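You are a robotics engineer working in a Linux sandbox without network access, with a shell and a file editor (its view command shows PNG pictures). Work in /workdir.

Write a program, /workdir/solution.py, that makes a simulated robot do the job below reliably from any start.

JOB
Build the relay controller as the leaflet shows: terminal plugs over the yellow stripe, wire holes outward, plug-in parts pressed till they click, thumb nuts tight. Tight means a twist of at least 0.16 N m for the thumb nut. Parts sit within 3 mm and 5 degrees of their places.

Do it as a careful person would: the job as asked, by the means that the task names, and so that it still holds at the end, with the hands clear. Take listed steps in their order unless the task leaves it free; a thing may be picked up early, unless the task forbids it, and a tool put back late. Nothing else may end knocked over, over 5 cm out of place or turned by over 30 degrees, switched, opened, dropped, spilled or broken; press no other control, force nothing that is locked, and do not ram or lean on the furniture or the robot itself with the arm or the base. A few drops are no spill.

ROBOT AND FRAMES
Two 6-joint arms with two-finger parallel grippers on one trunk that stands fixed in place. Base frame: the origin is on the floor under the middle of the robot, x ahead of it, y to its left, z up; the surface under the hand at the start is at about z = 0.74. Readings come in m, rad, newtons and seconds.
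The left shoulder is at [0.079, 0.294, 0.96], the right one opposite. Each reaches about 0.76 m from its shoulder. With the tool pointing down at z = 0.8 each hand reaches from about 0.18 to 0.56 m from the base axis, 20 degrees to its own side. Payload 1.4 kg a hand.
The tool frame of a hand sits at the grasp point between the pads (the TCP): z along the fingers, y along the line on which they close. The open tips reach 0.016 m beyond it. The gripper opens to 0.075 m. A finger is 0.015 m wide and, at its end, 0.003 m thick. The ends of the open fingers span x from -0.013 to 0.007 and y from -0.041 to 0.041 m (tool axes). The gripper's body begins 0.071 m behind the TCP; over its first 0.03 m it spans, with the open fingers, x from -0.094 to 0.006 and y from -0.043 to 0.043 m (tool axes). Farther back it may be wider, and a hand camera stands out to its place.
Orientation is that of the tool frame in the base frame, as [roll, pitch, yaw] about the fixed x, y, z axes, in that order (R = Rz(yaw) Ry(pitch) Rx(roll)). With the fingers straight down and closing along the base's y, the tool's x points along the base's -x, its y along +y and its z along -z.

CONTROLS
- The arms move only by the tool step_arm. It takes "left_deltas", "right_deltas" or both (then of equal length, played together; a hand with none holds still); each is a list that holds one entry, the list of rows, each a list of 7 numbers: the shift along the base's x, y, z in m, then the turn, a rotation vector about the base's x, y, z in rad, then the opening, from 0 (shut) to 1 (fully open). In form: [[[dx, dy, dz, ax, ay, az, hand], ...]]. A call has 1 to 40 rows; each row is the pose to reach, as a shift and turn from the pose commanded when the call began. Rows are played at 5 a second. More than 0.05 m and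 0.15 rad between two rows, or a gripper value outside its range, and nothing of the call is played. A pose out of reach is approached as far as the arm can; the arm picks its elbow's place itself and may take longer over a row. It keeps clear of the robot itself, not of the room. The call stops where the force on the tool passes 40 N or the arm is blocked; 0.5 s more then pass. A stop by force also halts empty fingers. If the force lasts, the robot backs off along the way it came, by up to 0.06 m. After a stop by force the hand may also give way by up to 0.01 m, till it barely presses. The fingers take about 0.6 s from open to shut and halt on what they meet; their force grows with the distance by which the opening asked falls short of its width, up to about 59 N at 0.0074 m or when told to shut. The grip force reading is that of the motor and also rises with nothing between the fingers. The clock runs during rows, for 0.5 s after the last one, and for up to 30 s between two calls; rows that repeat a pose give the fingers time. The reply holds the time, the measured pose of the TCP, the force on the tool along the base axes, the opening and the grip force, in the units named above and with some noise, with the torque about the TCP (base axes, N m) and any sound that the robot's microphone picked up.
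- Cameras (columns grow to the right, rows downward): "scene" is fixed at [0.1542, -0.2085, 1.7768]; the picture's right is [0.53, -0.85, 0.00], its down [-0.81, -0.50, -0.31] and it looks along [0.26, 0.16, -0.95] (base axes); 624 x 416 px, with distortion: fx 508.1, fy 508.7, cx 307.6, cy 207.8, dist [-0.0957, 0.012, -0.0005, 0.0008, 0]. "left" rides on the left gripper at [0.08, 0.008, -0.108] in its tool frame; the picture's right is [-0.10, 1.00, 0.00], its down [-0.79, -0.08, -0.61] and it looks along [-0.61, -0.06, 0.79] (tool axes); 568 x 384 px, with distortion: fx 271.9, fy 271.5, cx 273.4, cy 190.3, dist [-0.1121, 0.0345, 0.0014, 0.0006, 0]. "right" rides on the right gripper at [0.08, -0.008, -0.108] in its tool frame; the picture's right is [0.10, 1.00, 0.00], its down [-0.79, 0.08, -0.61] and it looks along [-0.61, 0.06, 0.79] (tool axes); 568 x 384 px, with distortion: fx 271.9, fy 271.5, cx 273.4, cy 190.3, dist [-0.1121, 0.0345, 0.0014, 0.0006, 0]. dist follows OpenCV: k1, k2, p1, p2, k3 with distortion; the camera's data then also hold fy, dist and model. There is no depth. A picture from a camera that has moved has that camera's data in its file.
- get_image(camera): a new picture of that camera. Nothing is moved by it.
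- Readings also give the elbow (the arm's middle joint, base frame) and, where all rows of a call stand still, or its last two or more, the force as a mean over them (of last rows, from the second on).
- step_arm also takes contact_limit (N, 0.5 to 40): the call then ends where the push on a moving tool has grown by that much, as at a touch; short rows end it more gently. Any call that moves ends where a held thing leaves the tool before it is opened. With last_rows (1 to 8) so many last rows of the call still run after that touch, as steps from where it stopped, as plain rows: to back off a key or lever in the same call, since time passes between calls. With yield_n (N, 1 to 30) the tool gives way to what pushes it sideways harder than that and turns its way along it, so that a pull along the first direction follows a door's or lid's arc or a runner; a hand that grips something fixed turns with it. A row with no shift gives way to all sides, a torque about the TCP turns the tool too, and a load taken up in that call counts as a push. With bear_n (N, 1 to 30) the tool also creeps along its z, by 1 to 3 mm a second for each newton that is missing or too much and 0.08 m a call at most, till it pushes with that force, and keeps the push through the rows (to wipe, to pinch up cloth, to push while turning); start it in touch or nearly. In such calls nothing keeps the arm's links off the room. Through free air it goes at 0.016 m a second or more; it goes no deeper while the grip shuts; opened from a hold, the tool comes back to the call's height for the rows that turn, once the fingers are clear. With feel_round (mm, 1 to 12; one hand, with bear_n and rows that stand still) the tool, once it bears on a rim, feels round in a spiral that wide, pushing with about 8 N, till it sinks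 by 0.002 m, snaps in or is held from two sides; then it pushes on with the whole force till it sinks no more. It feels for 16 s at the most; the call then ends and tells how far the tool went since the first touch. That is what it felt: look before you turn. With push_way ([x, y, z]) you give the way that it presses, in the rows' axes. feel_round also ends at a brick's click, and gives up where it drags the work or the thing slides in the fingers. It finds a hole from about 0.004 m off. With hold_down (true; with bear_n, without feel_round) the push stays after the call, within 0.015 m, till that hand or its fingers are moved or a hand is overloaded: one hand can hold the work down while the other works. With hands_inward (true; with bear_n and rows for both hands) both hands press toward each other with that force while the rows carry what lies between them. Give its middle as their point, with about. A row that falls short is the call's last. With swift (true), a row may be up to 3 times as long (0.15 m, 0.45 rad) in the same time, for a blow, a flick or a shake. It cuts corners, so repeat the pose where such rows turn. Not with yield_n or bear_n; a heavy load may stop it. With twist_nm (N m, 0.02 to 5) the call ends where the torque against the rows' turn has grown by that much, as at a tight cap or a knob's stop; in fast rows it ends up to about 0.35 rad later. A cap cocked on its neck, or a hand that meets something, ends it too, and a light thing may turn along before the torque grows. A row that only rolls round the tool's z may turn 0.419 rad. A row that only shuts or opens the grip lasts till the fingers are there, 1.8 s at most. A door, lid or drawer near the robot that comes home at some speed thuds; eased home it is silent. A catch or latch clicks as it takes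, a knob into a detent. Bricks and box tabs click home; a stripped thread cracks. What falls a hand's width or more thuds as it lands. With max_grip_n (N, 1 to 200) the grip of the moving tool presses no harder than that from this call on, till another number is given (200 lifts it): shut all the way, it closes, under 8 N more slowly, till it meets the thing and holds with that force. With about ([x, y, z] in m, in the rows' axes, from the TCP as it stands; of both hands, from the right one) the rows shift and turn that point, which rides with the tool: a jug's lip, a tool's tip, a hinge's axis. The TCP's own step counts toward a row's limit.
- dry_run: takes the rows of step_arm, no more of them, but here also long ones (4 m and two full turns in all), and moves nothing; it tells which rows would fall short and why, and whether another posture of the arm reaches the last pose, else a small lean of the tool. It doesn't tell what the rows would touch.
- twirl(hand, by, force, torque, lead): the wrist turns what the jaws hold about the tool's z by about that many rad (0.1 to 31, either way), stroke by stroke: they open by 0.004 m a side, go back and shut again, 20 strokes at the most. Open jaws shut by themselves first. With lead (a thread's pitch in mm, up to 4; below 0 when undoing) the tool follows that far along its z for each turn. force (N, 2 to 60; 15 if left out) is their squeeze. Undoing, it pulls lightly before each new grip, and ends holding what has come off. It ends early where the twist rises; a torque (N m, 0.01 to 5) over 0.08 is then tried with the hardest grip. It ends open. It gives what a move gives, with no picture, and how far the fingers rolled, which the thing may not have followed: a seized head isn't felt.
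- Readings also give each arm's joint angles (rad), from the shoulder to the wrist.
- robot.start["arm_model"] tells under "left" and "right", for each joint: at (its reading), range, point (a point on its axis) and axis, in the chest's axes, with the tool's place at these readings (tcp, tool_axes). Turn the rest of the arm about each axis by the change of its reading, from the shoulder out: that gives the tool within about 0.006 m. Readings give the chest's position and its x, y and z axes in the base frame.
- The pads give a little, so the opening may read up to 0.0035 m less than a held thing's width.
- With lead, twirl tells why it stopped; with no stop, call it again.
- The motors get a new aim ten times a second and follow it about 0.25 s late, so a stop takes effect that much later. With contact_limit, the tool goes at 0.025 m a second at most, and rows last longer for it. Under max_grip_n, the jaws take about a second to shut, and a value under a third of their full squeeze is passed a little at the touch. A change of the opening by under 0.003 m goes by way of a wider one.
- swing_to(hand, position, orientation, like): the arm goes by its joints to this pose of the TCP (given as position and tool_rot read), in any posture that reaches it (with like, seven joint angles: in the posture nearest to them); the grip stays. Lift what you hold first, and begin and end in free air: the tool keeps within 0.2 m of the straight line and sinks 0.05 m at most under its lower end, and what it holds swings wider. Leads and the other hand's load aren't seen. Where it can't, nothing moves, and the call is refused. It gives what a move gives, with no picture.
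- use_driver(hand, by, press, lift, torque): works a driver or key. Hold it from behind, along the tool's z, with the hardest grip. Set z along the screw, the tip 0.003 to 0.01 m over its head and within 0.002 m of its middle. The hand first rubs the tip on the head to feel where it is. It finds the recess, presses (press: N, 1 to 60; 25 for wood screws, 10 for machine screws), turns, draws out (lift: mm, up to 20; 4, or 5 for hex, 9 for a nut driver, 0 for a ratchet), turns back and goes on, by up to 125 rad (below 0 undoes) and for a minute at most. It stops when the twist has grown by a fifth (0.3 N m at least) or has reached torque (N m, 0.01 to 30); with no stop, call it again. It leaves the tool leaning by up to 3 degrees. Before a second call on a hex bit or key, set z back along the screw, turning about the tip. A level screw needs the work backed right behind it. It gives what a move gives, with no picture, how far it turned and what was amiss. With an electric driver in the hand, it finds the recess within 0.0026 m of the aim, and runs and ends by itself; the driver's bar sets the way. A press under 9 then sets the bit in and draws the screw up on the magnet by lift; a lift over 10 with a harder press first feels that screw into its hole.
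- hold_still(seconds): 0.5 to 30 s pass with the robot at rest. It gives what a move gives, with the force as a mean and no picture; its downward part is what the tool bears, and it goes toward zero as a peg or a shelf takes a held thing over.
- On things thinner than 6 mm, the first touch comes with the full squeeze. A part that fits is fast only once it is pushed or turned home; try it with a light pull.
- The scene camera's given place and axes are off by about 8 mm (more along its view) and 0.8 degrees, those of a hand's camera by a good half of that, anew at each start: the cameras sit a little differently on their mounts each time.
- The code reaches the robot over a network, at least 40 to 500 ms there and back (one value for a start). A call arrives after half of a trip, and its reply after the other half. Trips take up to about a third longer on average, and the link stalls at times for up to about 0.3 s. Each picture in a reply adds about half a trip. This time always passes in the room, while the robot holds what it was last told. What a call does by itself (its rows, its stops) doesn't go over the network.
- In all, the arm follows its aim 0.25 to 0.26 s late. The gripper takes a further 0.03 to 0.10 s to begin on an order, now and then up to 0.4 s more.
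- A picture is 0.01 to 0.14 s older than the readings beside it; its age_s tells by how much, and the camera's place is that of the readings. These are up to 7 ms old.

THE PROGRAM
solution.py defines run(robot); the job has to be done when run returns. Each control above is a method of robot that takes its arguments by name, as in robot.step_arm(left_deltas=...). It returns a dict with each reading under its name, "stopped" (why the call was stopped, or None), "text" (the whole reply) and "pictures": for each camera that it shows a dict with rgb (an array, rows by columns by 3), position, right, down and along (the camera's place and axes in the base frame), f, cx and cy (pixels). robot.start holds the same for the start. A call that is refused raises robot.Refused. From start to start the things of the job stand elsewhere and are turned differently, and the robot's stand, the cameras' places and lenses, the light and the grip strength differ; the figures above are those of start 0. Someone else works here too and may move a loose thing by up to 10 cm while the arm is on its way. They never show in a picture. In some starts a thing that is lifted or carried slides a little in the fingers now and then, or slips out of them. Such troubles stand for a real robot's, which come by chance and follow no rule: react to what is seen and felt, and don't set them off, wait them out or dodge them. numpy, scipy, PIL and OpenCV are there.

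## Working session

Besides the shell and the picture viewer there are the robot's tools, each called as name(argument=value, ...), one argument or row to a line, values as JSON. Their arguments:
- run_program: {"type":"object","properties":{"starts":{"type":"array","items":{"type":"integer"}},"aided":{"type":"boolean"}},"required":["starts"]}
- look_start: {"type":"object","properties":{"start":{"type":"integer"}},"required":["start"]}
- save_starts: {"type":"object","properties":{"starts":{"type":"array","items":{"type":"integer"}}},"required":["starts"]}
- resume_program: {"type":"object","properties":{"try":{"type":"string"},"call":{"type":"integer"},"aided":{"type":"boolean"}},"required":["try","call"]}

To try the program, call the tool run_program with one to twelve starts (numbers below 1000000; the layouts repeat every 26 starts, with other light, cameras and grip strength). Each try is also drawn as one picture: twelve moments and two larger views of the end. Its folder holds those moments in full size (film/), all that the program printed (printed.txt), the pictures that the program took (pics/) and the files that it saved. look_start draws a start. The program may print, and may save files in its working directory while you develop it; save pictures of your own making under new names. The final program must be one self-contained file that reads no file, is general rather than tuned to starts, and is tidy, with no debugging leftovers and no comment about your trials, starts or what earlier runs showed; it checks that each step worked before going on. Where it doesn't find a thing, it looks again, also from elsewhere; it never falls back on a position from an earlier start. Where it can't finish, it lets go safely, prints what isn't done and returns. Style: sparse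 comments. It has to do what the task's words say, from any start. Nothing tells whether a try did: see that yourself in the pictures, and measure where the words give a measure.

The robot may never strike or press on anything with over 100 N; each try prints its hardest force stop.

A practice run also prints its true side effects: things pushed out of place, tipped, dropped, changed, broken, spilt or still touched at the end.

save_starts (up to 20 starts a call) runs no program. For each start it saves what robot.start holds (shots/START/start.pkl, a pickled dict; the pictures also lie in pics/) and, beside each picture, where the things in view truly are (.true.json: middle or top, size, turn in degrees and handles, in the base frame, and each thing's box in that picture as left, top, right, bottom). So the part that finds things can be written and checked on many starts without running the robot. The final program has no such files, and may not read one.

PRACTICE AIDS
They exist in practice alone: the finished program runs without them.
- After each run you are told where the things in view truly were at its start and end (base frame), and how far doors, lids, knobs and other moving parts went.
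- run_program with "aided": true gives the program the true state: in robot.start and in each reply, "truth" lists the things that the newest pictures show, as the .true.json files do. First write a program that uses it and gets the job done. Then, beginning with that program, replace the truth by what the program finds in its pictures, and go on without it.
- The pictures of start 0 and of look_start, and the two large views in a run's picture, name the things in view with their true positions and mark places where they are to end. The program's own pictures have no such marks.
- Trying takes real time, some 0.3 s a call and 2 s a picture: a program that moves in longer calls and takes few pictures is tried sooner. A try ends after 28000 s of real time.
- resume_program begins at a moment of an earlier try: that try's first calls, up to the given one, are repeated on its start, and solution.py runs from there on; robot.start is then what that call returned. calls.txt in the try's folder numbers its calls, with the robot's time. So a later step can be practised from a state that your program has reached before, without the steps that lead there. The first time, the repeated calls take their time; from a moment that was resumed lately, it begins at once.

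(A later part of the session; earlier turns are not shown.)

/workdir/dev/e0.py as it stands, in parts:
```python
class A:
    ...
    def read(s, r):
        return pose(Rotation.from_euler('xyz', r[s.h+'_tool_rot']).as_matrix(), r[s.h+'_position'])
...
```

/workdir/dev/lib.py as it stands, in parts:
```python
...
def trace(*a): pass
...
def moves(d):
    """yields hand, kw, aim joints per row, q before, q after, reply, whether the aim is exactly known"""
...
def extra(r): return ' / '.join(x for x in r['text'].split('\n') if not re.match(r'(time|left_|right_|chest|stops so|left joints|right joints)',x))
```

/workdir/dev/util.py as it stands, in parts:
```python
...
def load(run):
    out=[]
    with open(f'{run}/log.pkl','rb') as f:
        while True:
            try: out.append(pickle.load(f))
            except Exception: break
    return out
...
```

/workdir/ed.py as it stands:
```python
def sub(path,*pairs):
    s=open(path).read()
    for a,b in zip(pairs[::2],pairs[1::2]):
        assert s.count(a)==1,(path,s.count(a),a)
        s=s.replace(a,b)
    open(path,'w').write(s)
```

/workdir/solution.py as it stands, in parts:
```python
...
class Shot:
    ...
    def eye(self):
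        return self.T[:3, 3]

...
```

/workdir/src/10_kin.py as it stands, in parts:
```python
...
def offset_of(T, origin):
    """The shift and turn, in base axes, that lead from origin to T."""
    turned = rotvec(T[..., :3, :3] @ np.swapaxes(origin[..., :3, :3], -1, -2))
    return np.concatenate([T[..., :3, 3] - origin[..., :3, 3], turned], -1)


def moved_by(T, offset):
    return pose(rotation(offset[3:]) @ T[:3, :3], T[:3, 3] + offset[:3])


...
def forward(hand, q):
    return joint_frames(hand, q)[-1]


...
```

View /workdir/v/a.png

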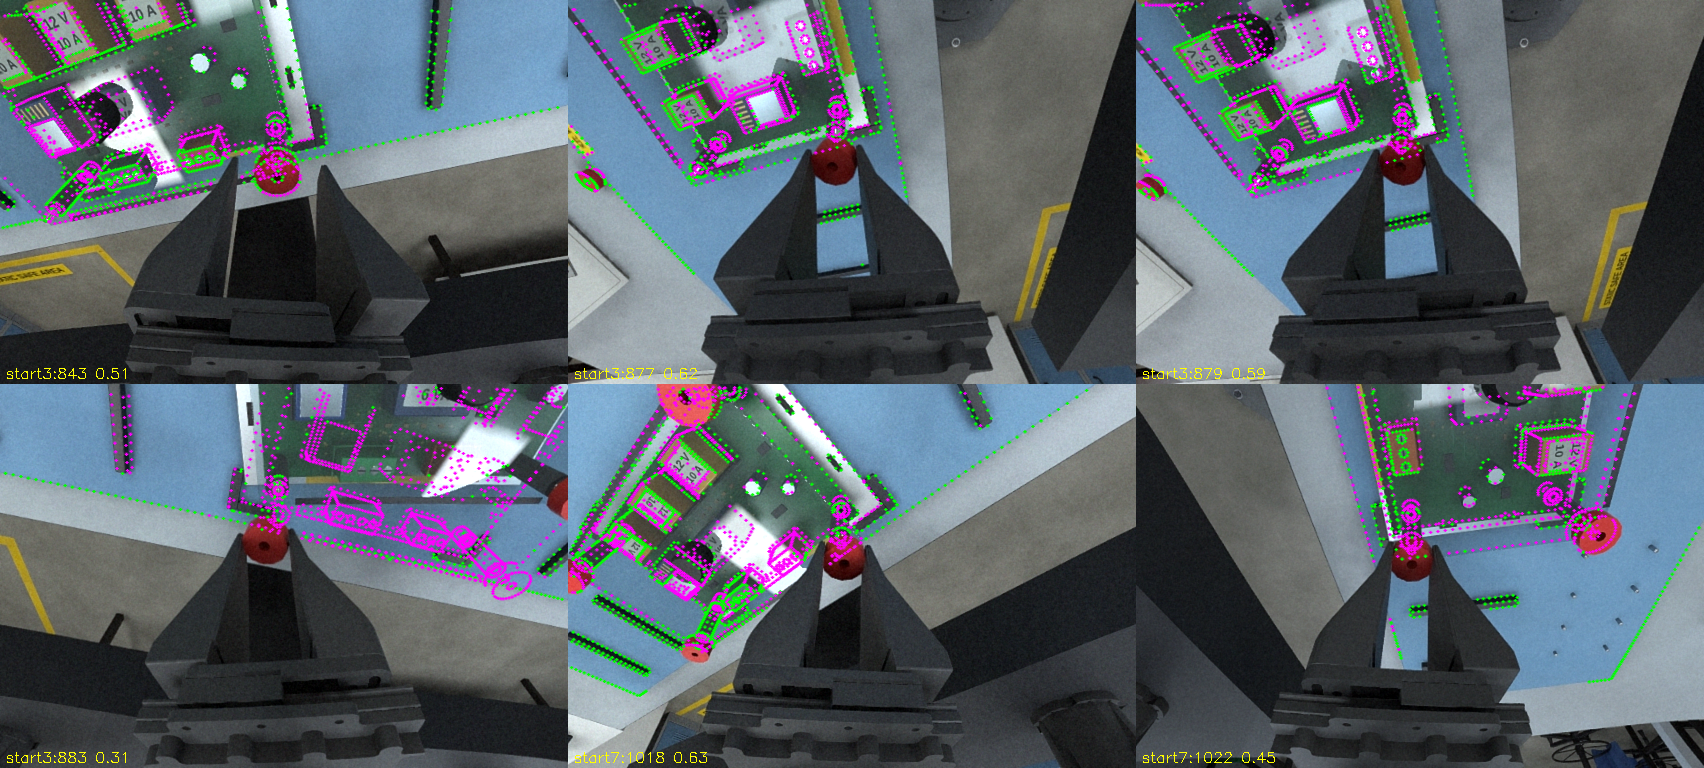

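```bash
cd /workdir && sed -n '420,432p' runs/015_start3/trace.txt | cut -c1-150; cat > t31.py <<'E'
exec(open('dev/lib.py').read())
import sys
d,a,b=sys.argv[1],int(sys.argv[2]),int(sys.argv[3])
for i,h,kw,A,q0,q1,r,ok in moves(glob.glob('runs/'+d)[0]):
    if a<=i<=b:
        print(i,h,len(A),{k:v for k,v in kw.items() if 'delt' not in k},np.array(r[h+'_position'])*1e3,r[h+'_ft_force'],r[h+'_moment'],r[h+'_grip_width'],'lag',(A[-1]-q1)*1e3,extra(r)[:150])
        if len(sys.argv)>4 and i==int(sys.argv[4]): print(q0); print(A); print(forward(h,A)[:,:3,3]*1e3)
    if i>b: break
E
python t31.py 015_start3 817 824 820; ls runs/015_start3/pics | grep "^88[0-3]"
```

```text
 816 1347.7 877 sense 0.620 0.609 False [0.0 -0.2 -0.3 -0.0 0.1 0.0] <-51.9 81.2 84.5 | -0.2 0.2 5.0>
 818 1351.1 879 sense 0.594 0.541 False [-0.0 0.0 0.1 -0.0 -0.2 -0.0] <-54.3 79.5 73.6 | 0.1 0.2 5.0>
 818 1351.1 879 over [-1.8 -0.5 6.6 0.1 0.2 -0.0]
 819 1353.7 879 dive 0 [0.0 0.0] [0.0 0.0] [0.5 0.2 -2.2]
 820 1361.0 879 screw 1750 244 23.400 0.060 0.005 
 822 1362.4 883 sense 0.311 0.372 False [0.1 -0.3 4.1 -0.0 -0.1 -0.0] <-61.5 84.3 65.4 | 1.3 -1.8 124.8>
 822 1362.4 883 started <-59.5 84.6 57.0 | 0.9 -1.6 125.0> <-61.5 84.3 65.4 | 1.3 -1.8 124.8> 
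 824 1364.3 885 sense 0.327 0.422 False [0.0 -0.1 0.7 -0.0 -0.2 -0.0] <-63.4 84.8 72.9 | 1.5 -2.0 124.7>
 826 1379.9 885 over [-0.5 0.2 6.2 0.1 -0.1 -0.0]
 827 1381.9 885 dive 1 [-1.0 -0.5] [0.3 0.1] [-2.4 -0.1 -10.0]
 828 1389.3 885 screw 1505 489 23.100 0.030 0.009 
 830 1390.8 892 sense 0.304 0.451 False [-0.0 -0.2 -0.5 -0.0 -0.4 -0.0] <-61.5 84.6 60.8 | 1.3 -1.8 125.2>
 830 1390.8 892 started <-58.9 84.4 49.0 | 0.8 -1.4 125.2> <-61.5 84.6 60.8 | 1.3 -1.8 125.2> 
817 left 9 {} [343.8  70.9 846.4] [-1.7, 1.0, 0.9] [-0.04, -0.01, -0.03] 0.0234 lag [-1.34  0.05 -2.22  3.07  0.76  1.47] 
819 left 6 {} [344.6  71.6 837.7] [1.7, -0.1, 6.7] [0.11, 0.04, 0.06] 0.0234 lag [  0.92  26.92  15.42 -24.28   6.38   4.22] 
820 left 32 {'swift': True} [339.1  80.7 828.6] [-0.2, -0.7, -1.0] [-0.02, 0.0, 0.06] 0.0234 lag [  2.84 -11.16   4.77  -4.2    0.56   4.71] 
[-0.55  0.41  0.35  0.81 -0.04 -1.97]
[[-0.55  0.45  0.33  0.83 -0.02 -1.92]
 [-0.54  0.46  0.31  0.84 -0.02 -1.8 ]
 [-0.54  0.48  0.28  0.85 -0.02 -1.66]
 [-0.54  0.5   0.25  0.86 -0.02 -1.52]
 [-0.55  0.52  0.21  0.87 -0.02 -1.39]
 [-0.55  0.54  0.18  0.88 -0.02 -1.26]
 [-0.56  0.56  0.15  0.9  -0.02 -1.12]
 [-0.57  0.58  0.12  0.91 -0.02 -0.99]
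 [-0.58  0.6   0.1   0.92 -0.02 -0.87]
 [-0.59  0.61  0.07  0.93 -0.02 -0.74]
 [-0.6   0.62  0.05  0.93 -0.02 -0.61]
 [-0.61  0.63  0.03  0.94 -0.02 -0.49]
 [-0.63  0.64  0.02  0.95 -0.02 -0.36]
 [-0.64  0.65  0.01  0.95 -0.02 -0.24]
 [-0.65  0.65  0.    0.95 -0.02 -0.12]
 [-0.67  0.65  0.    0.95 -0.02  0.01]
 [-0.68  0.64  0.02  0.95 -0.02  0.13]
 [-0.7   0.62  0.03  0.94 -0.02  0.25]
 [-0.71  0.62  0.04  0.93 -0.02  0.38]
 [-0.73  0.61  0.06  0.93 -0.02  0.5 ]
 [-0.74  0.59  0.08  0.92 -0.02  0.63]
 [-0.75  0.58  0.1   0.91 -0.02  0.75]
 [-0.76  0.56  0.13  0.9  -0.02  0.88]
 [-0.77  0.55  0.16  0.89 -0.02  1.01]
 [-0.78  0.53  0.19  0.88 -0.02  1.14]
 [-0.78  0.51  0.22  0.87 -0.02  1.28]
 [-0.78  0.49  0.25  0.85 -0.02  1.41]
 [-0.79  0.47  0.28  0.84 -0.02  1.55]
 [-0.78  0.45  0.31  0.83 -0.02  1.69]
 [-0.77  0.43  0.34  0.82 -0.02  1.83]
 [-0.77  0.41  0.36  0.81 -0.02  1.94]
 [-0.76  0.41  0.37  0.81 -0.03  2.  ]]
[[340.65  76.37 828.83]
 [341.96  77.8  828.99]
 [341.98  77.59 829.18]
 [342.06  77.58 829.31]
 [340.18  75.12 829.48]
 [340.06  74.92 829.61]
 [340.03  74.87 829.72]
 [339.99  74.86 829.81]
 [339.96  74.88 829.88]
 [339.89  74.93 829.93]
 [339.86  75.01 829.96]
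 [339.78  75.11 829.98]
 [339.73  75.24 829.97]
 [339.69  75.38 829.95]
 [339.63  75.56 829.92]
 [339.62  75.72 829.87]
 [338.09  77.14 829.94]
 [339.2   76.42 833.54]
 [339.17  76.67 833.44]
 [339.15  76.91 833.32]
 [339.14  77.14 833.19]
 [339.13  77.41 833.05]
 [339.13  77.63 832.89]
 [339.13  77.91 832.72]
 [339.12  78.13 832.55]
 [339.12  78.36 832.37]
 [339.12  78.58 832.19]
 [339.06  78.72 831.99]
 [339.92  80.02 831.78]
 [340.62  81.16 831.54]
 [340.36  80.98 831.33]
 [340.16  80.84 831.22]]
821 left 3 {} [338.3  81.6 840.7] [-1.4, 1.0, -2.2] [0.02, -0.04, 0.05] 0.0234 lag [  0.78 -12.99  -8.21   3.25   1.27   0.21] 
823 left 2 {} [336.1  82.  849.1] [-1.6, 0.0, -2.6] [-0.01, -0.04, -0.02] 0.0234 lag [ -0.69 -10.28 -16.36  10.28  -2.6   -2.94] 
883_left.json
883_left.png
```

```bash
cd /workdir && cat > t32.py <<'E'
import cv2,sys,glob,numpy as np
d=sys.argv[1]; ims=[]
for k in sys.argv[2].split(','):
    f=glob.glob(f'runs/{d}/pics/{int(k):03d}_*.png')[0]; im=cv2.imread(f)
    if len(sys.argv)>3:
        x0,y0,x1,y1=map(int,sys.argv[3].split(',')); im=im[y0:y1,x0:x1]
    s=850/im.shape[1]; im=cv2.resize(im,None,fx=s,fy=s,interpolation=cv2.INTER_CUBIC); im=np.uint8(255*(im/255)**.75)
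    cv2.putText(im,k,(5,20),0,.7,(0,255,255),2); ims.append(im)
if len(ims)%2 and len(ims)>1: ims.append(0*ims[0])
cv2.imwrite('v/a.png',np.vstack([np.hstack(ims[i:i+2]) for i in range(0,len(ims),2)]))
E
python t32.py 015_start3 879,883,885,892 100,0,568,280
```

```text
(no output)
```

View /workdir/v/a.png

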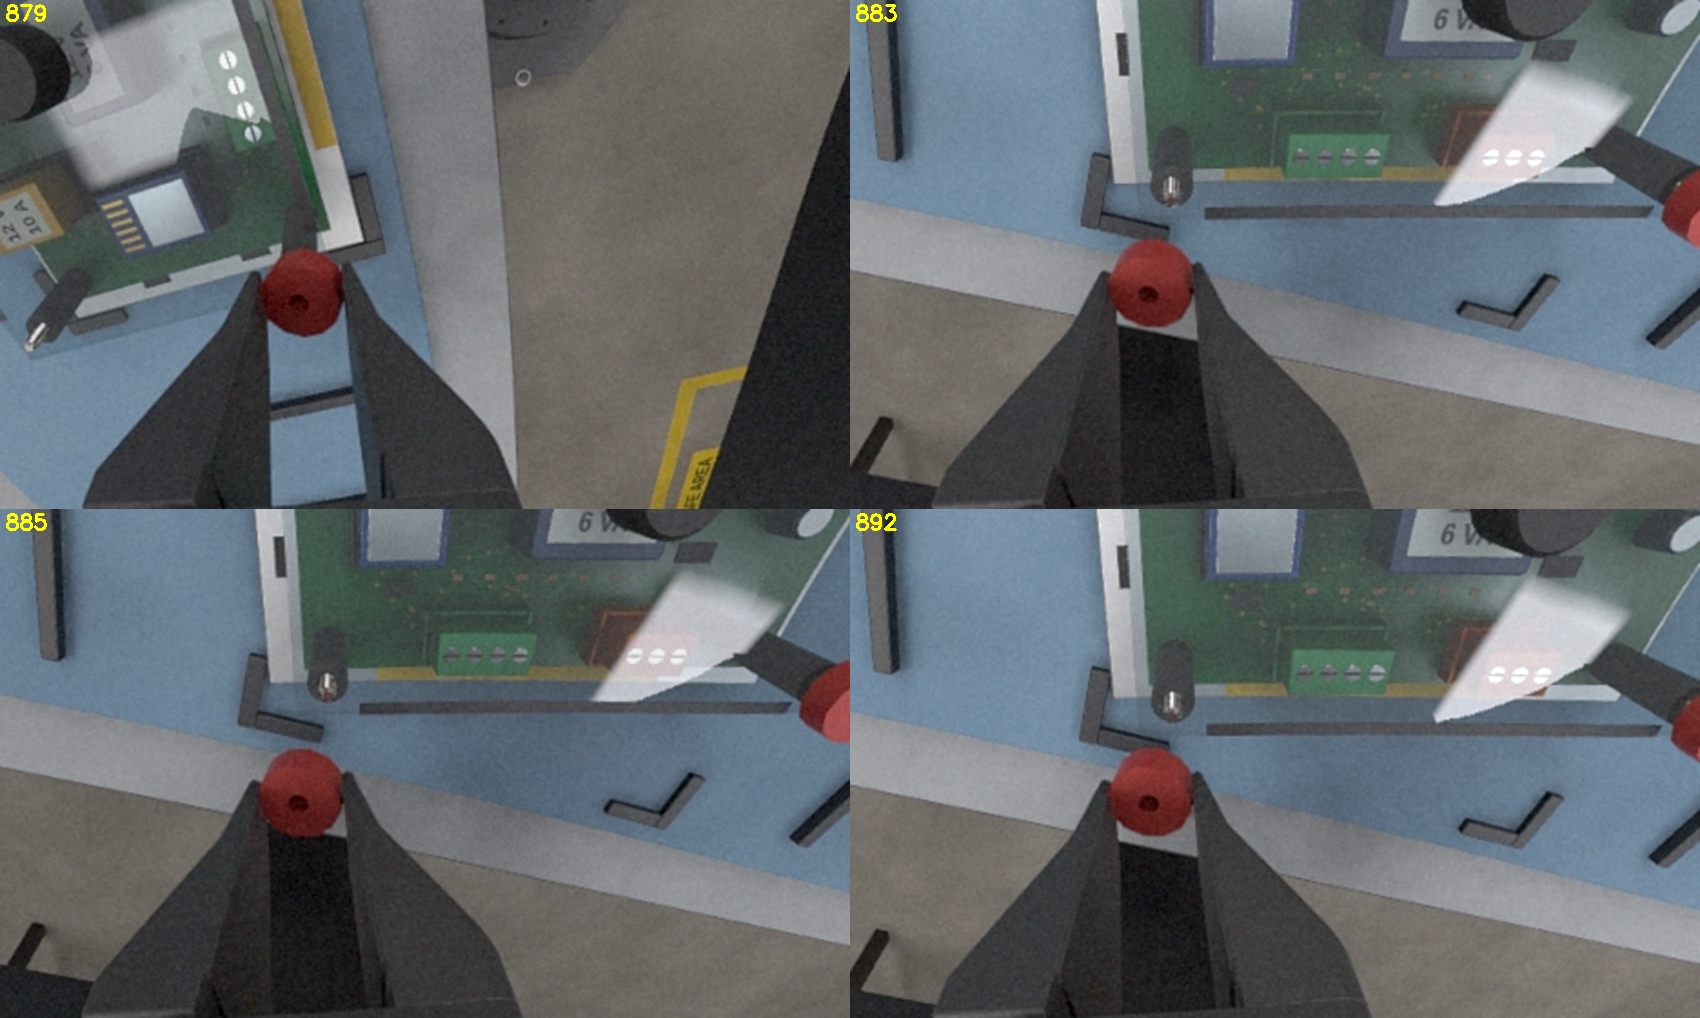

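```bash
cd /workdir && cp solution.py bak/solution_015.py && cp -r src bak/src_015 && sed -n 808,824p runs/015_start3/calls.txt | cut -c1-150; grep -n "^def " src/10_kin.py; sed -n 1,30p dev/fix.py; ls runs/015_start3
```

```text
808 1335.6 s step_arm
809 1335.9 s get_image
810 1338.0 s step_arm
811 1338.3 s get_image
812 1340.2 s step_arm
813 1340.5 s get_image
814 1341.3 s dry_run
815 1347.7 s step_arm
816 1348.1 s get_image
817 1351.1 s step_arm
818 1351.4 s get_image
819 1353.7 s step_arm
820 1361.0 s step_arm
821 1362.4 s step_arm
822 1362.7 s get_image
823 1364.3 s step_arm
824 1364.6 s get_image
21:def pose(R=None, p=None):
30:def shift(x, y, z):
34:def turn(axis, angle):
46:def inv(T):
54:def apply(T, points):
58:def rotation(vector):
62:def rotvec(R):
66:def nudge(twist):
70:def twist_of(T):
74:def offset_of(T, origin):
80:def moved_by(T, offset):
84:def raised(T, height):
88:def blend(A, B, share):
93:def norm(v):
97:def unit(v):
101:def wrap(angle, period=2 * np.pi):
114:def shoulder(hand):
118:def joint_frames(hand, q):
129:def forward(hand, q):
133:def inverse(hand, T):
151:def joint_margin(q):
155:def feasible(q):
161:def tool_pose(p, yaw=0.0, tilt=0.0):
exec(open('src/10_kin.py').read()); exec(open('src/20_vision.py').read())
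from dev.util import *
def rd(r,h): return pose(Rotation.from_euler('xyz', r[h+'_tool_rot']).as_matrix(), r[h+'_position'])
def jq(r,h):
    a=np.array(r[h+'_joint angles']);S=SIDE[h]
    return np.array([-S*a[0],a[1],a[3]-np.pi/2,a[4],S*(a[5]-np.pi/2),-S*a[6]])
G=dict(mx0=-95,mx1=200,my=385,px=75,py=105,pz=3,sx0=-74,sx1=-65,sy=60,ly=97,lx=25,lw=2.5,ll=7,stx=52.5,sty=80,stz=66,sr=2.5,
 bx=82,by=113,bix=76,biy=106,blx=50,bly=75,bz=6,rx0=-70,rx1=40,rw=4,rz=8,r1=190,r2=290,r3=-200,r4=-300,kx0=184,kx1=197,ky=55)
def fixture(g):
    g=type('g',(),g); z=(g.pz,g.pz)
    S=[box((g.mx0,g.mx1),g.my,(-8,0),'mat','pale',0.3),box(g.px,g.py,(0,g.pz),'pale','mat',0.5),box((g.sx0,g.sx1),g.sy,z,'amber'),box((g.kx0,g.kx1),g.ky,(0,0),'amber')]
    for a,b in itertools.product((-1,1),(-1,1)):
        S+=[box((a*g.lx-g.ll,a*g.lx+g.ll),(b*g.ly-g.lw,b*g.ly+g.lw),z,'dark','pale'),rod(a*g.stx,b*g.sty,g.sr,(g.pz,g.stz),'any',weight=0.3),
            box((a*g.bix,a*g.bx),(b*g.bly,b*g.by),(0,g.bz),'dark'),box((a*g.blx,a*g.bx),(b*g.biy,b*g.by),(0,g.bz),'dark')]
    for y in (g.r1,g.r2,g.r3,g.r4): S.append(box((g.rx0,g.rx1),(y-g.rw,y+g.rw),(0,g.rz),'dark','mat'))
    return S
def draw(shot,items,sc=2,crop=None):
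    im=cv2.resize(np.clip(shot.raw*shot.gain*255,0,255).astype(np.uint8)[:,:,::-1],None,fx=sc,fy=sc,interpolation=cv2.INTER_CUBIC)
    for shape,T in items:
        m=Matches(shot,shape,T,2); uv=shot.project(apply(T,m.points)); e=m.misses(T)
        for p,w,ee in zip(uv,m.weight,e): cv2.circle(im,tuple(np.int32(((p+.5)*sc-.5)*16)),16,(0,255,0) if w>0 and abs(ee)<1 else (255,0,255),-1,cv2.LINE_AA,4)
    return im
def shots(run):
    L=load(run); out=[]; cmd={}
    for n,kw,r in L:
        if n=='note':
            if kw=='cmd': cmd[r[0]]=r[1]
        elif 'left_position' in r: last=r
        elif n=='get_image' and kw['camera']!='scene':
            h=kw['camera']; s=Shot(dict(r['pictures'][h],rgb=rgb(run,r))); s.hand=h; s.tool=rd(last,h); s.jq=jq(last,h); s.given=s.T; s.width=last[h+'_grip_width']; s.file=r['file']; s.cmd=cmd.get(h); s.reply=last
calls.txt
film
film.png
log.pkl
pics
printed.txt
solution.py
trace.txt
```

```bash
cd /workdir && ls bak && cat > dev/e9.py <<'E'


def run(robot):
    import pickle
    f = open('/workdir/runs/015_start3/log.pkl', 'rb'); L = []
    while len(L) < 823:
        x = pickle.load(f)
        if x[0] != 'note': L.append(x)
    print(robot.start['left_position'], L[819][2]['left_position'], robot.start['time'])
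    rows = np.array(L[820][1]['left_deltas'][0])
    P = [np.eye(4)] + [moved_by(np.eye(4), r[:6]) for r in rows]
    def tell(r):
        t = robot.get_image(camera='left').get('truth', [])
        print(np.round(np.array(r['left_position']) * 1e3, 1), r['left_ft_force'], r['left_moment'],
              [(x['name'][:7], np.round(np.array(x['centre']) * 1e3, 1).tolist(), x.get('yaw')) for x in t
               if 'plate' in x['name'] or 'nut' in x['name'] and abs(x['centre'][1] - 0.075) < 0.04],
              [l for l in r['text'].split('\n') if 'eard' in l])
    tell(robot.start)
    for a, b in ((0, 2), (2, 5), (5, 9), (9, 13), (13, 17), (17, 21), (21, 26), (26, 32)):
        tell(robot.step_arm(left_deltas=[[[*offset_of(T, P[a]), 0] for T in P[a + 1:b + 1]]], swift=True))
E
cat src/10_kin.py dev/e9.py > solution.py; python -c "import solution"; python - <<'E'
import json,glob
print(json.load(open(glob.glob('/workdir/shots/*/pics/*scene.true.json')[0] if glob.glob('/workdir/shots/*/pics/*scene.true.json') else glob.glob('/workdir/shots/**/*.true.json',recursive=True)[0])).__repr__()[:700])
E
```

```text
solution_013.py
solution_015.py
src_012
src_013
src_015
{'time_s': 0.0, 'things': [{'name': 'short spacer', 'centre': [0.499, 0.096, 0.754], 'size': [0.013, 0.013, 0.012], 'yaw': -52.0, 'tilt': 0, 'foot_top_z': [0.748, 0.76], 'box': [265, 240, 271, 247]}, {'name': 'long spacer', 'centre': [0.515, -0.157, 0.767], 'size': [0.013, 0.013, 0.038], 'yaw': 105.0, 'tilt': 0, 'foot_top_z': [0.748, 0.786], 'box': [330, 148, 337, 161]}, {'name': 'short spacer', 'centre': [0.552, -0.383, 0.754], 'size': [0.013, 0.013, 0.012], 'yaw': -40.0, 'tilt': 0, 'foot_top_z': [0.748, 0.76]}, {'name': 'long spacer', 'centre': [0.35, -0.164, 0.767], 'size': [0.013, 0.013, 0.038], 'yaw': -77.0,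 'tilt': 0, 'foot_top_z': [0.748, 0.786], 'box': [389, 188, 399, 200]}, {'name':
```

resume_program(
  try="015_start3",
  call=819,
  aided=true,
)

```text
start 3: the program ran to its end; ended at 1372 s after 17 calls; force stops 6, the hardest at 40 N; side effects: rc nut3 is still touched; picture: runs/016_start3/film.png
truly, at the start (base frame, m): short spacer middle [0.499, 0.096, 0.754], turned -52.0 degrees; long spacer middle [0.515, -0.157, 0.767], turned 105.0 degrees; short spacer middle [0.552, -0.383, 0.754], turned -40.0 degrees; long spacer middle [0.35, -0.164, 0.767], turned -77.0 degrees; short spacer middle [0.562, -0.137, 0.754], turned -109.0 degrees; long spacer middle [0.689, -0.298, 0.759], turned 14.0 degrees; short spacer middle [0.288, -0.167, 0.746], turned -7.0 degrees; long spacer middle [0.61, -0.41, 0.759], turned -108.0 degrees; main board middle [0.382, 0.24, 0.769], turned -90.0 degrees; clear cover middle [0.389, -0.294, 0.767], turned 72.0 degrees; plug-in relay middle [0.563, 0.319, 0.763], turned 26.0 degrees; plug-in relay middle [0.48, 0.29, 0.763], turned -90.0 degrees; plug-in relay middle [0.62, -0.107, 0.758], turned -109.0 degrees; green terminal plug middle [0.659, 0.335, 0.75], turned -14.0 degrees; orange terminal plug middle [0.515, 0.41, 0.752], turned 82.0 degrees; processor module middle [0.492, 0.148, 0.757], turned 71.0 degrees
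truly, at the end (base frame, m): long spacer middle [0.449, -0.085, 0.785], turned 120.0 degrees; short spacer middle [0.344, -0.086, 0.759], turned -53.0 degrees; long spacer middle [0.344, -0.085, 0.785], turned -94.0 degrees; short spacer middle [0.449, -0.086, 0.759], turned 96.0 degrees; long spacer middle [0.449, 0.074, 0.785], turned 88.0 degrees; long spacer middle [0.345, 0.075, 0.785], turned 77.0 degrees; main board middle [0.397, -0.006, 0.778], turned -90.0 degrees; clear cover middle [0.397, -0.005, 0.815], turned 90.0 degrees; plug-in relay middle [0.435, -0.006, 0.785], turned -90.0 degrees; plug-in relay middle [0.435, 0.034, 0.785], turned -90.0 degrees; plug-in relay middle [0.435, -0.046, 0.785], turned -91.0 degrees; green terminal plug middle [0.348, 0.022, 0.78], turned -90.0 degrees; orange terminal plug middle [0.348, -0.036, 0.78], turned -90.0 degrees; processor module middle [0.393, 0.051, 0.779], turned -90.0 degrees; thumb nut middle [0.344, -0.085, 0.815], turned -25.0 degrees; thumb nut middle [0.612, 0.074, 0.748], turned -125.0 degrees
[0.3447, 0.0715, 0.8376] [0.3446, 0.0716, 0.8377] 1353.7
[344.7  71.5 837.6] [-0.1, -0.7, 6.7] [0.12, 0.01, 0.1] [] []
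[344.7  71.7 837.7] [-2.0, 0.7, 2.5] [-0.02, 0.05, 0.07] [] []
[342.7  71.6 838. ] [-3.0, 1.4, 3.2] [0.04, -0.01, 0.08] [] []
[341.1  72.5 837.9] [-2.7, 3.7, 2.2] [0.03, 0.03, 0.02] [] []
[340.5  73.9 837.8] [-5.0, 4.2, 2.4] [0.0, -0.07, 0.08] [] []
[342.   74.1 836.3] [0.7, -0.8, 3.8] [-0.09, -0.06, 0.08] [] []
[341.7  74.8 836.3] [4.6, -4.1, 2.5] [-0.02, 0.05, 0.09] [] []
[342.   75.8 835.6] [4.8, -5.0, 1.2] [0.11, -0.04, 0.09] [] []
[343.8  77.2 834.9] [1.7, -3.7, 2.7] [-0.06, 0.05, 0.07] [] []
```

```bash
cd /workdir && python - <<'E'
from ed import sub
sub('dev/e9.py',"((0, 2), (2, 5), (5, 9), (9, 13), (13, 17), (17, 21), (21, 26), (26, 32))","((0, 32),)")
E
cat src/10_kin.py dev/e9.py > solution.py
```

```text
(no output)
```

resume_program(
  try="015_start3",
  call=819,
)

```text
start 3: the program ran to its end; ended at 1357 s after 3 calls; force stops 1, the hardest at 251 N; side effects: rc kit tipped; rc tall1 on the floor; rc low2 on the floor; rc tall3 on the floor; rc plug green on the floor; rc cpu on the floor; picture: runs/017_start3/film.png
truly, at the start (base frame, m): short spacer middle [0.499, 0.096, 0.754], turned -52.0 degrees; long spacer middle [0.515, -0.157, 0.767], turned 105.0 degrees; short spacer middle [0.552, -0.383, 0.754], turned -40.0 degrees; long spacer middle [0.35, -0.164, 0.767], turned -77.0 degrees; short spacer middle [0.562, -0.137, 0.754], turned -109.0 degrees; long spacer middle [0.689, -0.298, 0.759], turned 14.0 degrees; short spacer middle [0.288, -0.167, 0.746], turned -7.0 degrees; long spacer middle [0.61, -0.41, 0.759], turned -108.0 degrees; main board middle [0.382, 0.24, 0.769], turned -90.0 degrees; clear cover middle [0.389, -0.294, 0.767], turned 72.0 degrees; plug-in relay middle [0.563,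 0.319, 0.763], turned 26.0 degrees; plug-in relay middle [0.48, 0.29, 0.763], turned -90.0 degrees; plug-in relay middle [0.62, -0.107, 0.758], turned -109.0 degrees; green terminal plug middle [0.659, 0.335, 0.75], turned -14.0 degrees; orange terminal plug middle [0.515, 0.41, 0.752], turned 82.0 degrees; processor module middle [0.492, 0.148, 0.757], turned 71.0 degrees
truly, at the end (base frame, m): short spacer middle [0.757, -0.588, 0.746], turned -89.0 degrees; short spacer middle [0.638, 0.674, 0.749], turned 145.0 degrees; main board middle [0.37, 0.313, 0.758], turned -110.0 degrees; plug-in relay middle [0.405, 0.3, 0.765], turned -110.0 degrees; orange terminal plug middle [0.313, 0.301, 0.76], turned -110.0 degrees; thumb nut middle [0.293, 0.256, 0.807], turned -4.0 degrees; thumb nut middle [0.608, 0.076, 0.747], turned -125.0 degrees; thumb nut middle [0.36, -0.217, 0.751], turned 80.0 degrees; chassis plate middle [0.37, 0.313, 0.774], turned -110.0 degrees
[0.3447, 0.0715, 0.8376] [0.3446, 0.0716, 0.8377] 1353.7
[344.7  71.5 837.6] [-0.1, -0.7, 6.7] [0.12, 0.01, 0.1] [] []
[ 154.2   47.5 1008. ] [-1.2, 1.4, 1.7] [0.15, -0.22, -0.02] [] ['heard: pop, pop, pop, pop, thud, thud, thud, thud']
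```

```bash
cd /workdir && cat > dev/e9.py <<'E'


def run(robot):
    def tell(tag, r):
        print(tag, np.round(np.array(r['left_position']) * 1e3, 1), r['left_ft_force'], r['left_moment'], r['left_grip_width'], [l for l in r['text'].split('\n') if 'eard' in l])
    def go(d, n=4, h=0):
        tell(d, robot.step_arm(left_deltas=[[[*(np.array(d) * 1e-3 * (k + 1) / n), 0, 0, 0, h] for k in range(n)]]))
    tell('', robot.start)
    go((0, 0, 6)); go((0, -10, 0)); go((0, 20, 0), 8); go((0, -10, 0)); go((0, 0, 0), 3, 0.6)
    t = robot.get_image(camera='left').get('truth', [])
    print(type(t), len(t), [(x['name'], x['centre'], x.get('tilt')) for x in t if 'nut' in x['name']])
E
cat src/10_kin.py dev/e9.py > solution.py; grep -h " dive \| started \|==== thumb" runs/013_start17/trace.txt | sed -n '/thumb/,$p' | cut -c1-140 | head -24
```

```text
 646  916.9 698 ==== thumb nut right 0.154 0.011 <192.9 -125.1 -0.0 | 0.0 -0.0 -118.8> <192.9 -125.1 18.5 | -180.0 0.0 91.2>
 657  938.4 708 dive 0 [0.0 0.0] [0.0 0.0] [1.3 0.6 -2.8]
 660  946.4 712 started <52.4 -78.3 64.1 | -0.1 0.0 -129.6> <52.3 -79.8 65.7 | -0.0 -0.5 -129.5> 
 718 1071.7 773 ==== thumb nut left 0.295 0.011 <178.2 260.5 1.6 | 0.0 -1.1 -141.7> <178.5 260.7 20.1 | -179.5 0.9 68.3>
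 733 1096.9 787 dive 0 [0.0 0.0] [0.0 0.0] [-1.4 -0.4 0.6]
 736 1101.8 787 dive 1 [0.5 0.0] [-0.9 -0.3] [-1.7 -0.7 -0.8]
 739 1110.0 794 started <-49.6 77.3 66.8 | 0.1 0.9 150.1> <-52.5 78.1 77.8 | -0.6 1.4 150.0> 
 743 1127.2 794 dive 2 [0.5 0.5] [-1.8 -0.6] [1.1 0.2 0.7]
 746 1135.2 802 started <-50.5 77.3 65.8 | 0.3 0.6 155.2> <-52.6 79.1 78.5 | -0.2 1.1 155.1> 
 751 1152.7 806 dive 3 [0.0 1.5] [-1.6 -0.7] [2.4 1.5 2.0]
 754 1157.6 806 dive 4 [-0.5 1.5] [-0.8 -0.6] [0.7 1.8 1.6]
 757 1162.6 806 dive 5 [0.5 -1.5] [-0.4 -0.5] [1.0 -1.4 2.1]
 761 1167.8 816 dive 6 [-1.5 1.5] [-0.3 -0.5] [-1.6 0.5 1.1]
 764 1172.7 816 dive 7 [-0.5 -3.0] [-0.3 -0.8] [-0.7 -2.7 1.5]
 767 1177.7 816 dive 8 [-1.5 2.5] [-0.4 -0.7] [-2.8 3.3 0.2]
 771 1183.0 826 dive 9 [3.0 -1.0] [-0.8 -0.5] [5.9 -1.8 -0.6]
 774 1188.1 826 dive 10 [2.5 -1.5] [0.2 -0.8] [2.3 -1.2 2.4]
 777 1193.3 826 dive 11 [-0.5 2.5] [0.1 -0.6] [-0.9 2.7 1.3]
 781 1198.4 837 dive 12 [-4.0 0.0] [-0.0 -0.6] [-3.3 -0.8 -0.9]
 784 1206.4 841 started <-49.1 77.6 66.5 | 0.4 0.9 155.1> <-52.7 79.8 77.4 | -0.0 0.9 154.9> 
 788 1223.8 841 dive 13 [1.5 -3.5] [0.2 -0.8] [1.3 -2.8 0.9]
 798 1237.5 855 ==== thumb nut right 0.219 0.011 <-22.3 154.4 -0.0 | 0.0 -0.0 104.5> <-22.3 154.4 18.5 | 180.0 0.0 -150.5>
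 814 1261.8 871 dive 0 [0.0 0.0] [0.0 0.0] [-0.1 1.5 -2.7]
 817 1269.7 875 started <52.2 80.5 64.3 | -0.1 -0.3 -4.5> <52.7 79.8 65.6 | 0.0 -0.2 -4.4> 
```

resume_program(
  try="015_start3",
  call=819,
  aided=true,
)

```text
start 3: the program ran to its end; ended at 1363 s after 6 calls; force stops 0; side effects: rc nut3 is still touched; picture: runs/018_start3/film.png
truly, at the start (base frame, m): short spacer middle [0.499, 0.096, 0.754], turned -52.0 degrees; long spacer middle [0.515, -0.157, 0.767], turned 105.0 degrees; short spacer middle [0.552, -0.383, 0.754], turned -40.0 degrees; long spacer middle [0.35, -0.164, 0.767], turned -77.0 degrees; short spacer middle [0.562, -0.137, 0.754], turned -109.0 degrees; long spacer middle [0.689, -0.298, 0.759], turned 14.0 degrees; short spacer middle [0.288, -0.167, 0.746], turned -7.0 degrees; long spacer middle [0.61, -0.41, 0.759], turned -108.0 degrees; main board middle [0.382, 0.24, 0.769], turned -90.0 degrees; clear cover middle [0.389, -0.294, 0.767], turned 72.0 degrees; plug-in relay middle [0.563, 0.319, 0.763], turned 26.0 degrees; plug-in relay middle [0.48, 0.29, 0.763], turned -90.0 degrees; plug-in relay middle [0.62, -0.107, 0.758], turned -109.0 degrees; green terminal plug middle [0.659, 0.335, 0.75], turned -14.0 degrees; orange terminal plug middle [0.515, 0.41, 0.752], turned 82.0 degrees; processor module middle [0.492, 0.148, 0.757], turned 71.0 degrees
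truly, at the end (base frame, m): long spacer middle [0.449, -0.086, 0.785], turned 120.0 degrees; short spacer middle [0.344, -0.086, 0.759], turned -53.0 degrees; long spacer middle [0.344, -0.085, 0.785], turned -94.0 degrees; short spacer middle [0.449, -0.086, 0.759], turned 96.0 degrees; long spacer middle [0.449, 0.074, 0.785], turned 88.0 degrees; long spacer middle [0.345, 0.075, 0.785], turned 77.0 degrees; main board middle [0.397, -0.006, 0.778], turned -90.0 degrees; clear cover middle [0.397, -0.005, 0.815], turned 90.0 degrees; plug-in relay middle [0.435, -0.006, 0.785], turned -90.0 degrees; plug-in relay middle [0.435, 0.034, 0.785], turned -90.0 degrees; plug-in relay middle [0.435, -0.046, 0.785], turned -91.0 degrees; green terminal plug middle [0.348, 0.022, 0.78], turned -90.0 degrees; orange terminal plug middle [0.348, -0.036, 0.78], turned -90.0 degrees; processor module middle [0.393, 0.051, 0.779], turned -90.0 degrees; thumb nut middle [0.344, -0.085, 0.815], turned -25.0 degrees; thumb nut middle [0.612, 0.074, 0.748], turned -125.0 degrees
 [344.7  71.5 837.6] [-0.1, -0.7, 6.7] [0.12, 0.01, 0.1] 0.0234 []
(0, 0, 6) [345.1  71.  837.8] [0.6, -1.0, 2.9] [0.06, 0.04, 0.02] 0.0231 []
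(0, -10, 0) [344.   68.6 837.6] [-3.1, 4.5, 2.9] [0.05, 0.04, -0.06] 0.0231 []
(0, 20, 0) [346.4  72.3 837.7] [2.2, -4.4, 2.6] [0.02, 0.05, 0.06] 0.0231 []
(0, -10, 0) [344.9  70.3 837.5] [-3.4, 2.8, 2.3] [-0.11, -0.09, -0.07] 0.0231 []
(0, 0, 0) [343.5  74.2 833.7] [-1.6, 1.9, 0.7] [-0.08, -0.04, -0.03] 0.0452 []
<class 'list'> 16 [('thumb nut', [0.344, -0.085, 0.815], 0), ('thumb nut', [0.612, 0.074, 0.748], 15), ('thumb nut', [0.565, -0.174, 0.755], 0)]
```

```bash
cd /workdir; ls runs/018*/pics | tail -3
```

```text
888_left.json
888_left.png
```

View /workdir/runs/017_start3/film.png

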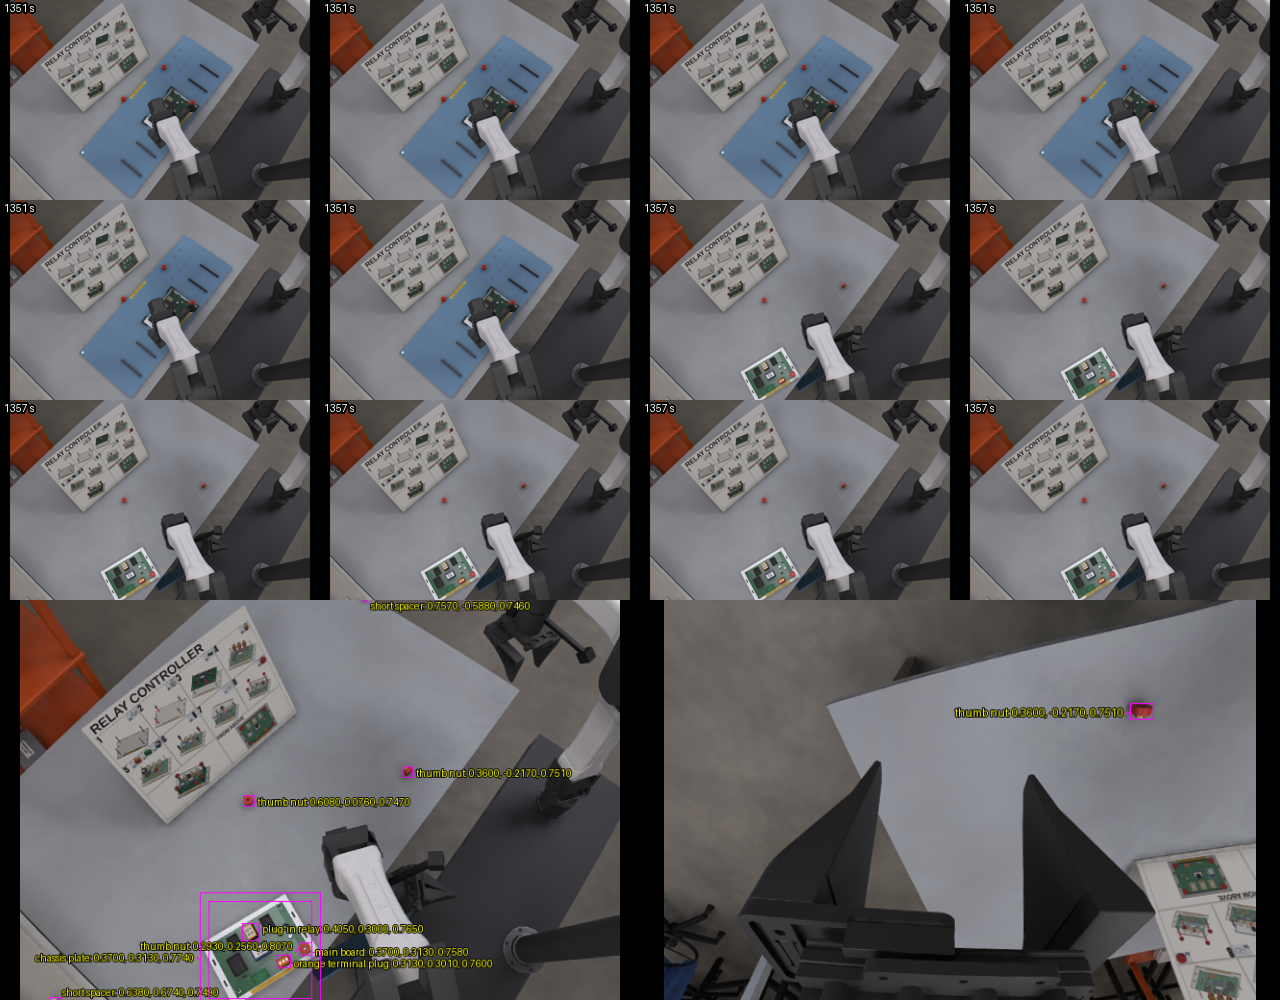

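```bash
cd /workdir; ls runs/017_start3 runs/017_start3/film; tail -4 runs/017_start3/calls.txt; python - <<'E'
exec(open('dev/lib.py').read())
# side offsets of first strokes
for d in sorted(glob.glob('runs/015_*')):
    T=[l.split() for l in open(d+'/trace.txt')]
    first=[int(T[i-2][0]) for i,w in enumerate(T) if len(w)>3 and w[3]=='started' and T[i-2][3]=='screw'][:4]
    if not first: continue
    out=[]
    for i,h,kw,A,q0,q1,r,ok in moves(d):
        if i in first:
            P=forward(h,A)[:,:3,3]; out.append('%s %d a%s b%s'%(h[0],len(A),np.round((P[4]-forward(h,q0)[:3,3])*1e3).astype(int),np.round((P[-4]-forward(h,q1)[:3,3])*1e3).astype(int)))
        if i>max(first): break
    print(d[9:],' | '.join(out))
E
```

```text
runs/017_start3:
calls.txt
film
film.png
pics
printed.txt
solution.py

runs/017_start3/film:
00_1351s.png
01_1351s.png
02_1351s.png
03_1351s.png
04_1351s.png
05_1351s.png
06_1357s.png
07_1357s.png
08_1357s.png
09_1357s.png
10_1357s.png
11_1357s.png
819 1353.7 s step_arm
820 1354.0 s get_image
821 1356.5 s step_arm
822 1356.8 s get_image
start1 l 32 a[ -4   5 -10] b[-8  1 -6] | r 29 a[-5 -6 -4] b[-3  0 -7] | r 31 a[ -6  -4 -12] b[-2 -4 -4] | l 32 a[ -5   6 -13] b[-7 -2 -7]
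start13 r 31 a[-2 -5 -9] b[-6 -4 -4] | r 32 a[-1 -5 -5] b[-5 -3 -3] | r 30 a[  0  -5 -10] b[-3 -8 -5] | r 31 a[ -4  -5 -13] b[15  2 -9]
start14 r 32 a[-7 -1 -7] b[-1 -5 -5] | l 33 a[-2  4 -6] b[-5  1 -4] | r 11 a[ -6   0 -11] b[ -2   1 -13] | l 30 a[-2  3 -9] b[-9 -1 -5]
start18 r 32 a[-1 -2 -8] b[-5 -4 -4] | l 31 a[-3  2 -9] b[-7  0 -5] | r 31 a[ -4  -1 -12] b[-6 -6 -6] | r 27 a[-6 -7 -8] b[ -6  -4 -11]
start20 l 31 a[ -3   3 -10] b[-5  2 -5] | r 32 a[-5  0 -6] b[-4 -5 -2] | r 31 a[ -5   2 -10] b[-4 -5 -6] | l 31 a[ -4   3 -13] b[-6  0 -7]
start24 r 31 a[-6  0 -8] b[-6 -3 -3] | r 31 a[-4 -2 -8] b[-2 -6 -4] | r 32 a[-4  0 -4] b[-4 -5 -3] | r 31 a[ -5  -2 -11] b[-3 -5 -5]
start25 l 31 a[-2  4 -6] b[-3  4 -3] | r 30 a[-4  1 -8] b[-5 -8 -4] | r 31 a[ -6   0 -11] b[-2 -4 -6] | l 31 a[-3  6 -9] b[-4  2 -5]
start3 r 32 a[ -6  -2 -10] b[-3 -4 -3] | l 32 a[-5  3 -8] b[ 1 -1  3] | l 32 a[-2  2 -8] b[ 0 -1  3] | l 32 a[-4  3 -8] b[1 0 3]
start4 r 31 a[-3 -3 -6] b[-2 -5 -3] | r 29 a[-8 -4 -8] b[ -4   1 -13] | l 31 a[-4  3 -8] b[-7  1 -4] | l 31 a[ -5   1 -11] b[-8  1 -6]
start5 l 31 a[-4  3 -9] b[-6  5 -5] | r 32 a[-6  1 -7] b[-4 -6 -4] | r 32 a[ -7   3 -11] b[-4 -4 -5] | l 16 a[-1  2 -6] b[-6  3 -7]
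start7 r 33 a[ -3   0 -10] b[-4 -4 -5] | l 9 a[ -7   0 -10] b[-8  0 -7] | l 6 a[ -3   5 -14] b[ -1   7 -14] | r 32 a[-2 -2 -5] b[-3 -6 -4]
```

```bash
cd /workdir; ls runs/016_start3/pics | grep png | tail -9; python - <<'E'
import cv2,glob,numpy as np
fs=['runs/015_start3/pics/879_left.png']+sorted(glob.glob('runs/016_start3/pics/*_left.png'))[-9:]+['runs/018_start3/pics/888_left.png','runs/015_start3/pics/883_left.png']
ims=[]
for f in fs:
    im=cv2.imread(f)[105:205,215:325]; im=cv2.resize(im,None,fx=3.8,fy=3.8,interpolation=cv2.INTER_CUBIC); im=np.uint8(255*(im/255)**.7); cv2.putText(im,f[5:8]+':'+f[-12:-9],(5,20),0,.7,(0,255,255),2); ims.append(im)
cv2.imwrite('v/a.png',np.vstack([np.hstack(ims[i:i+4]) for i in range(0,12,4)]))
E
```

```text
882_left.png
884_left.png
886_left.png
888_left.png
890_left.png
892_left.png
894_left.png
896_left.png
898_left.png
```

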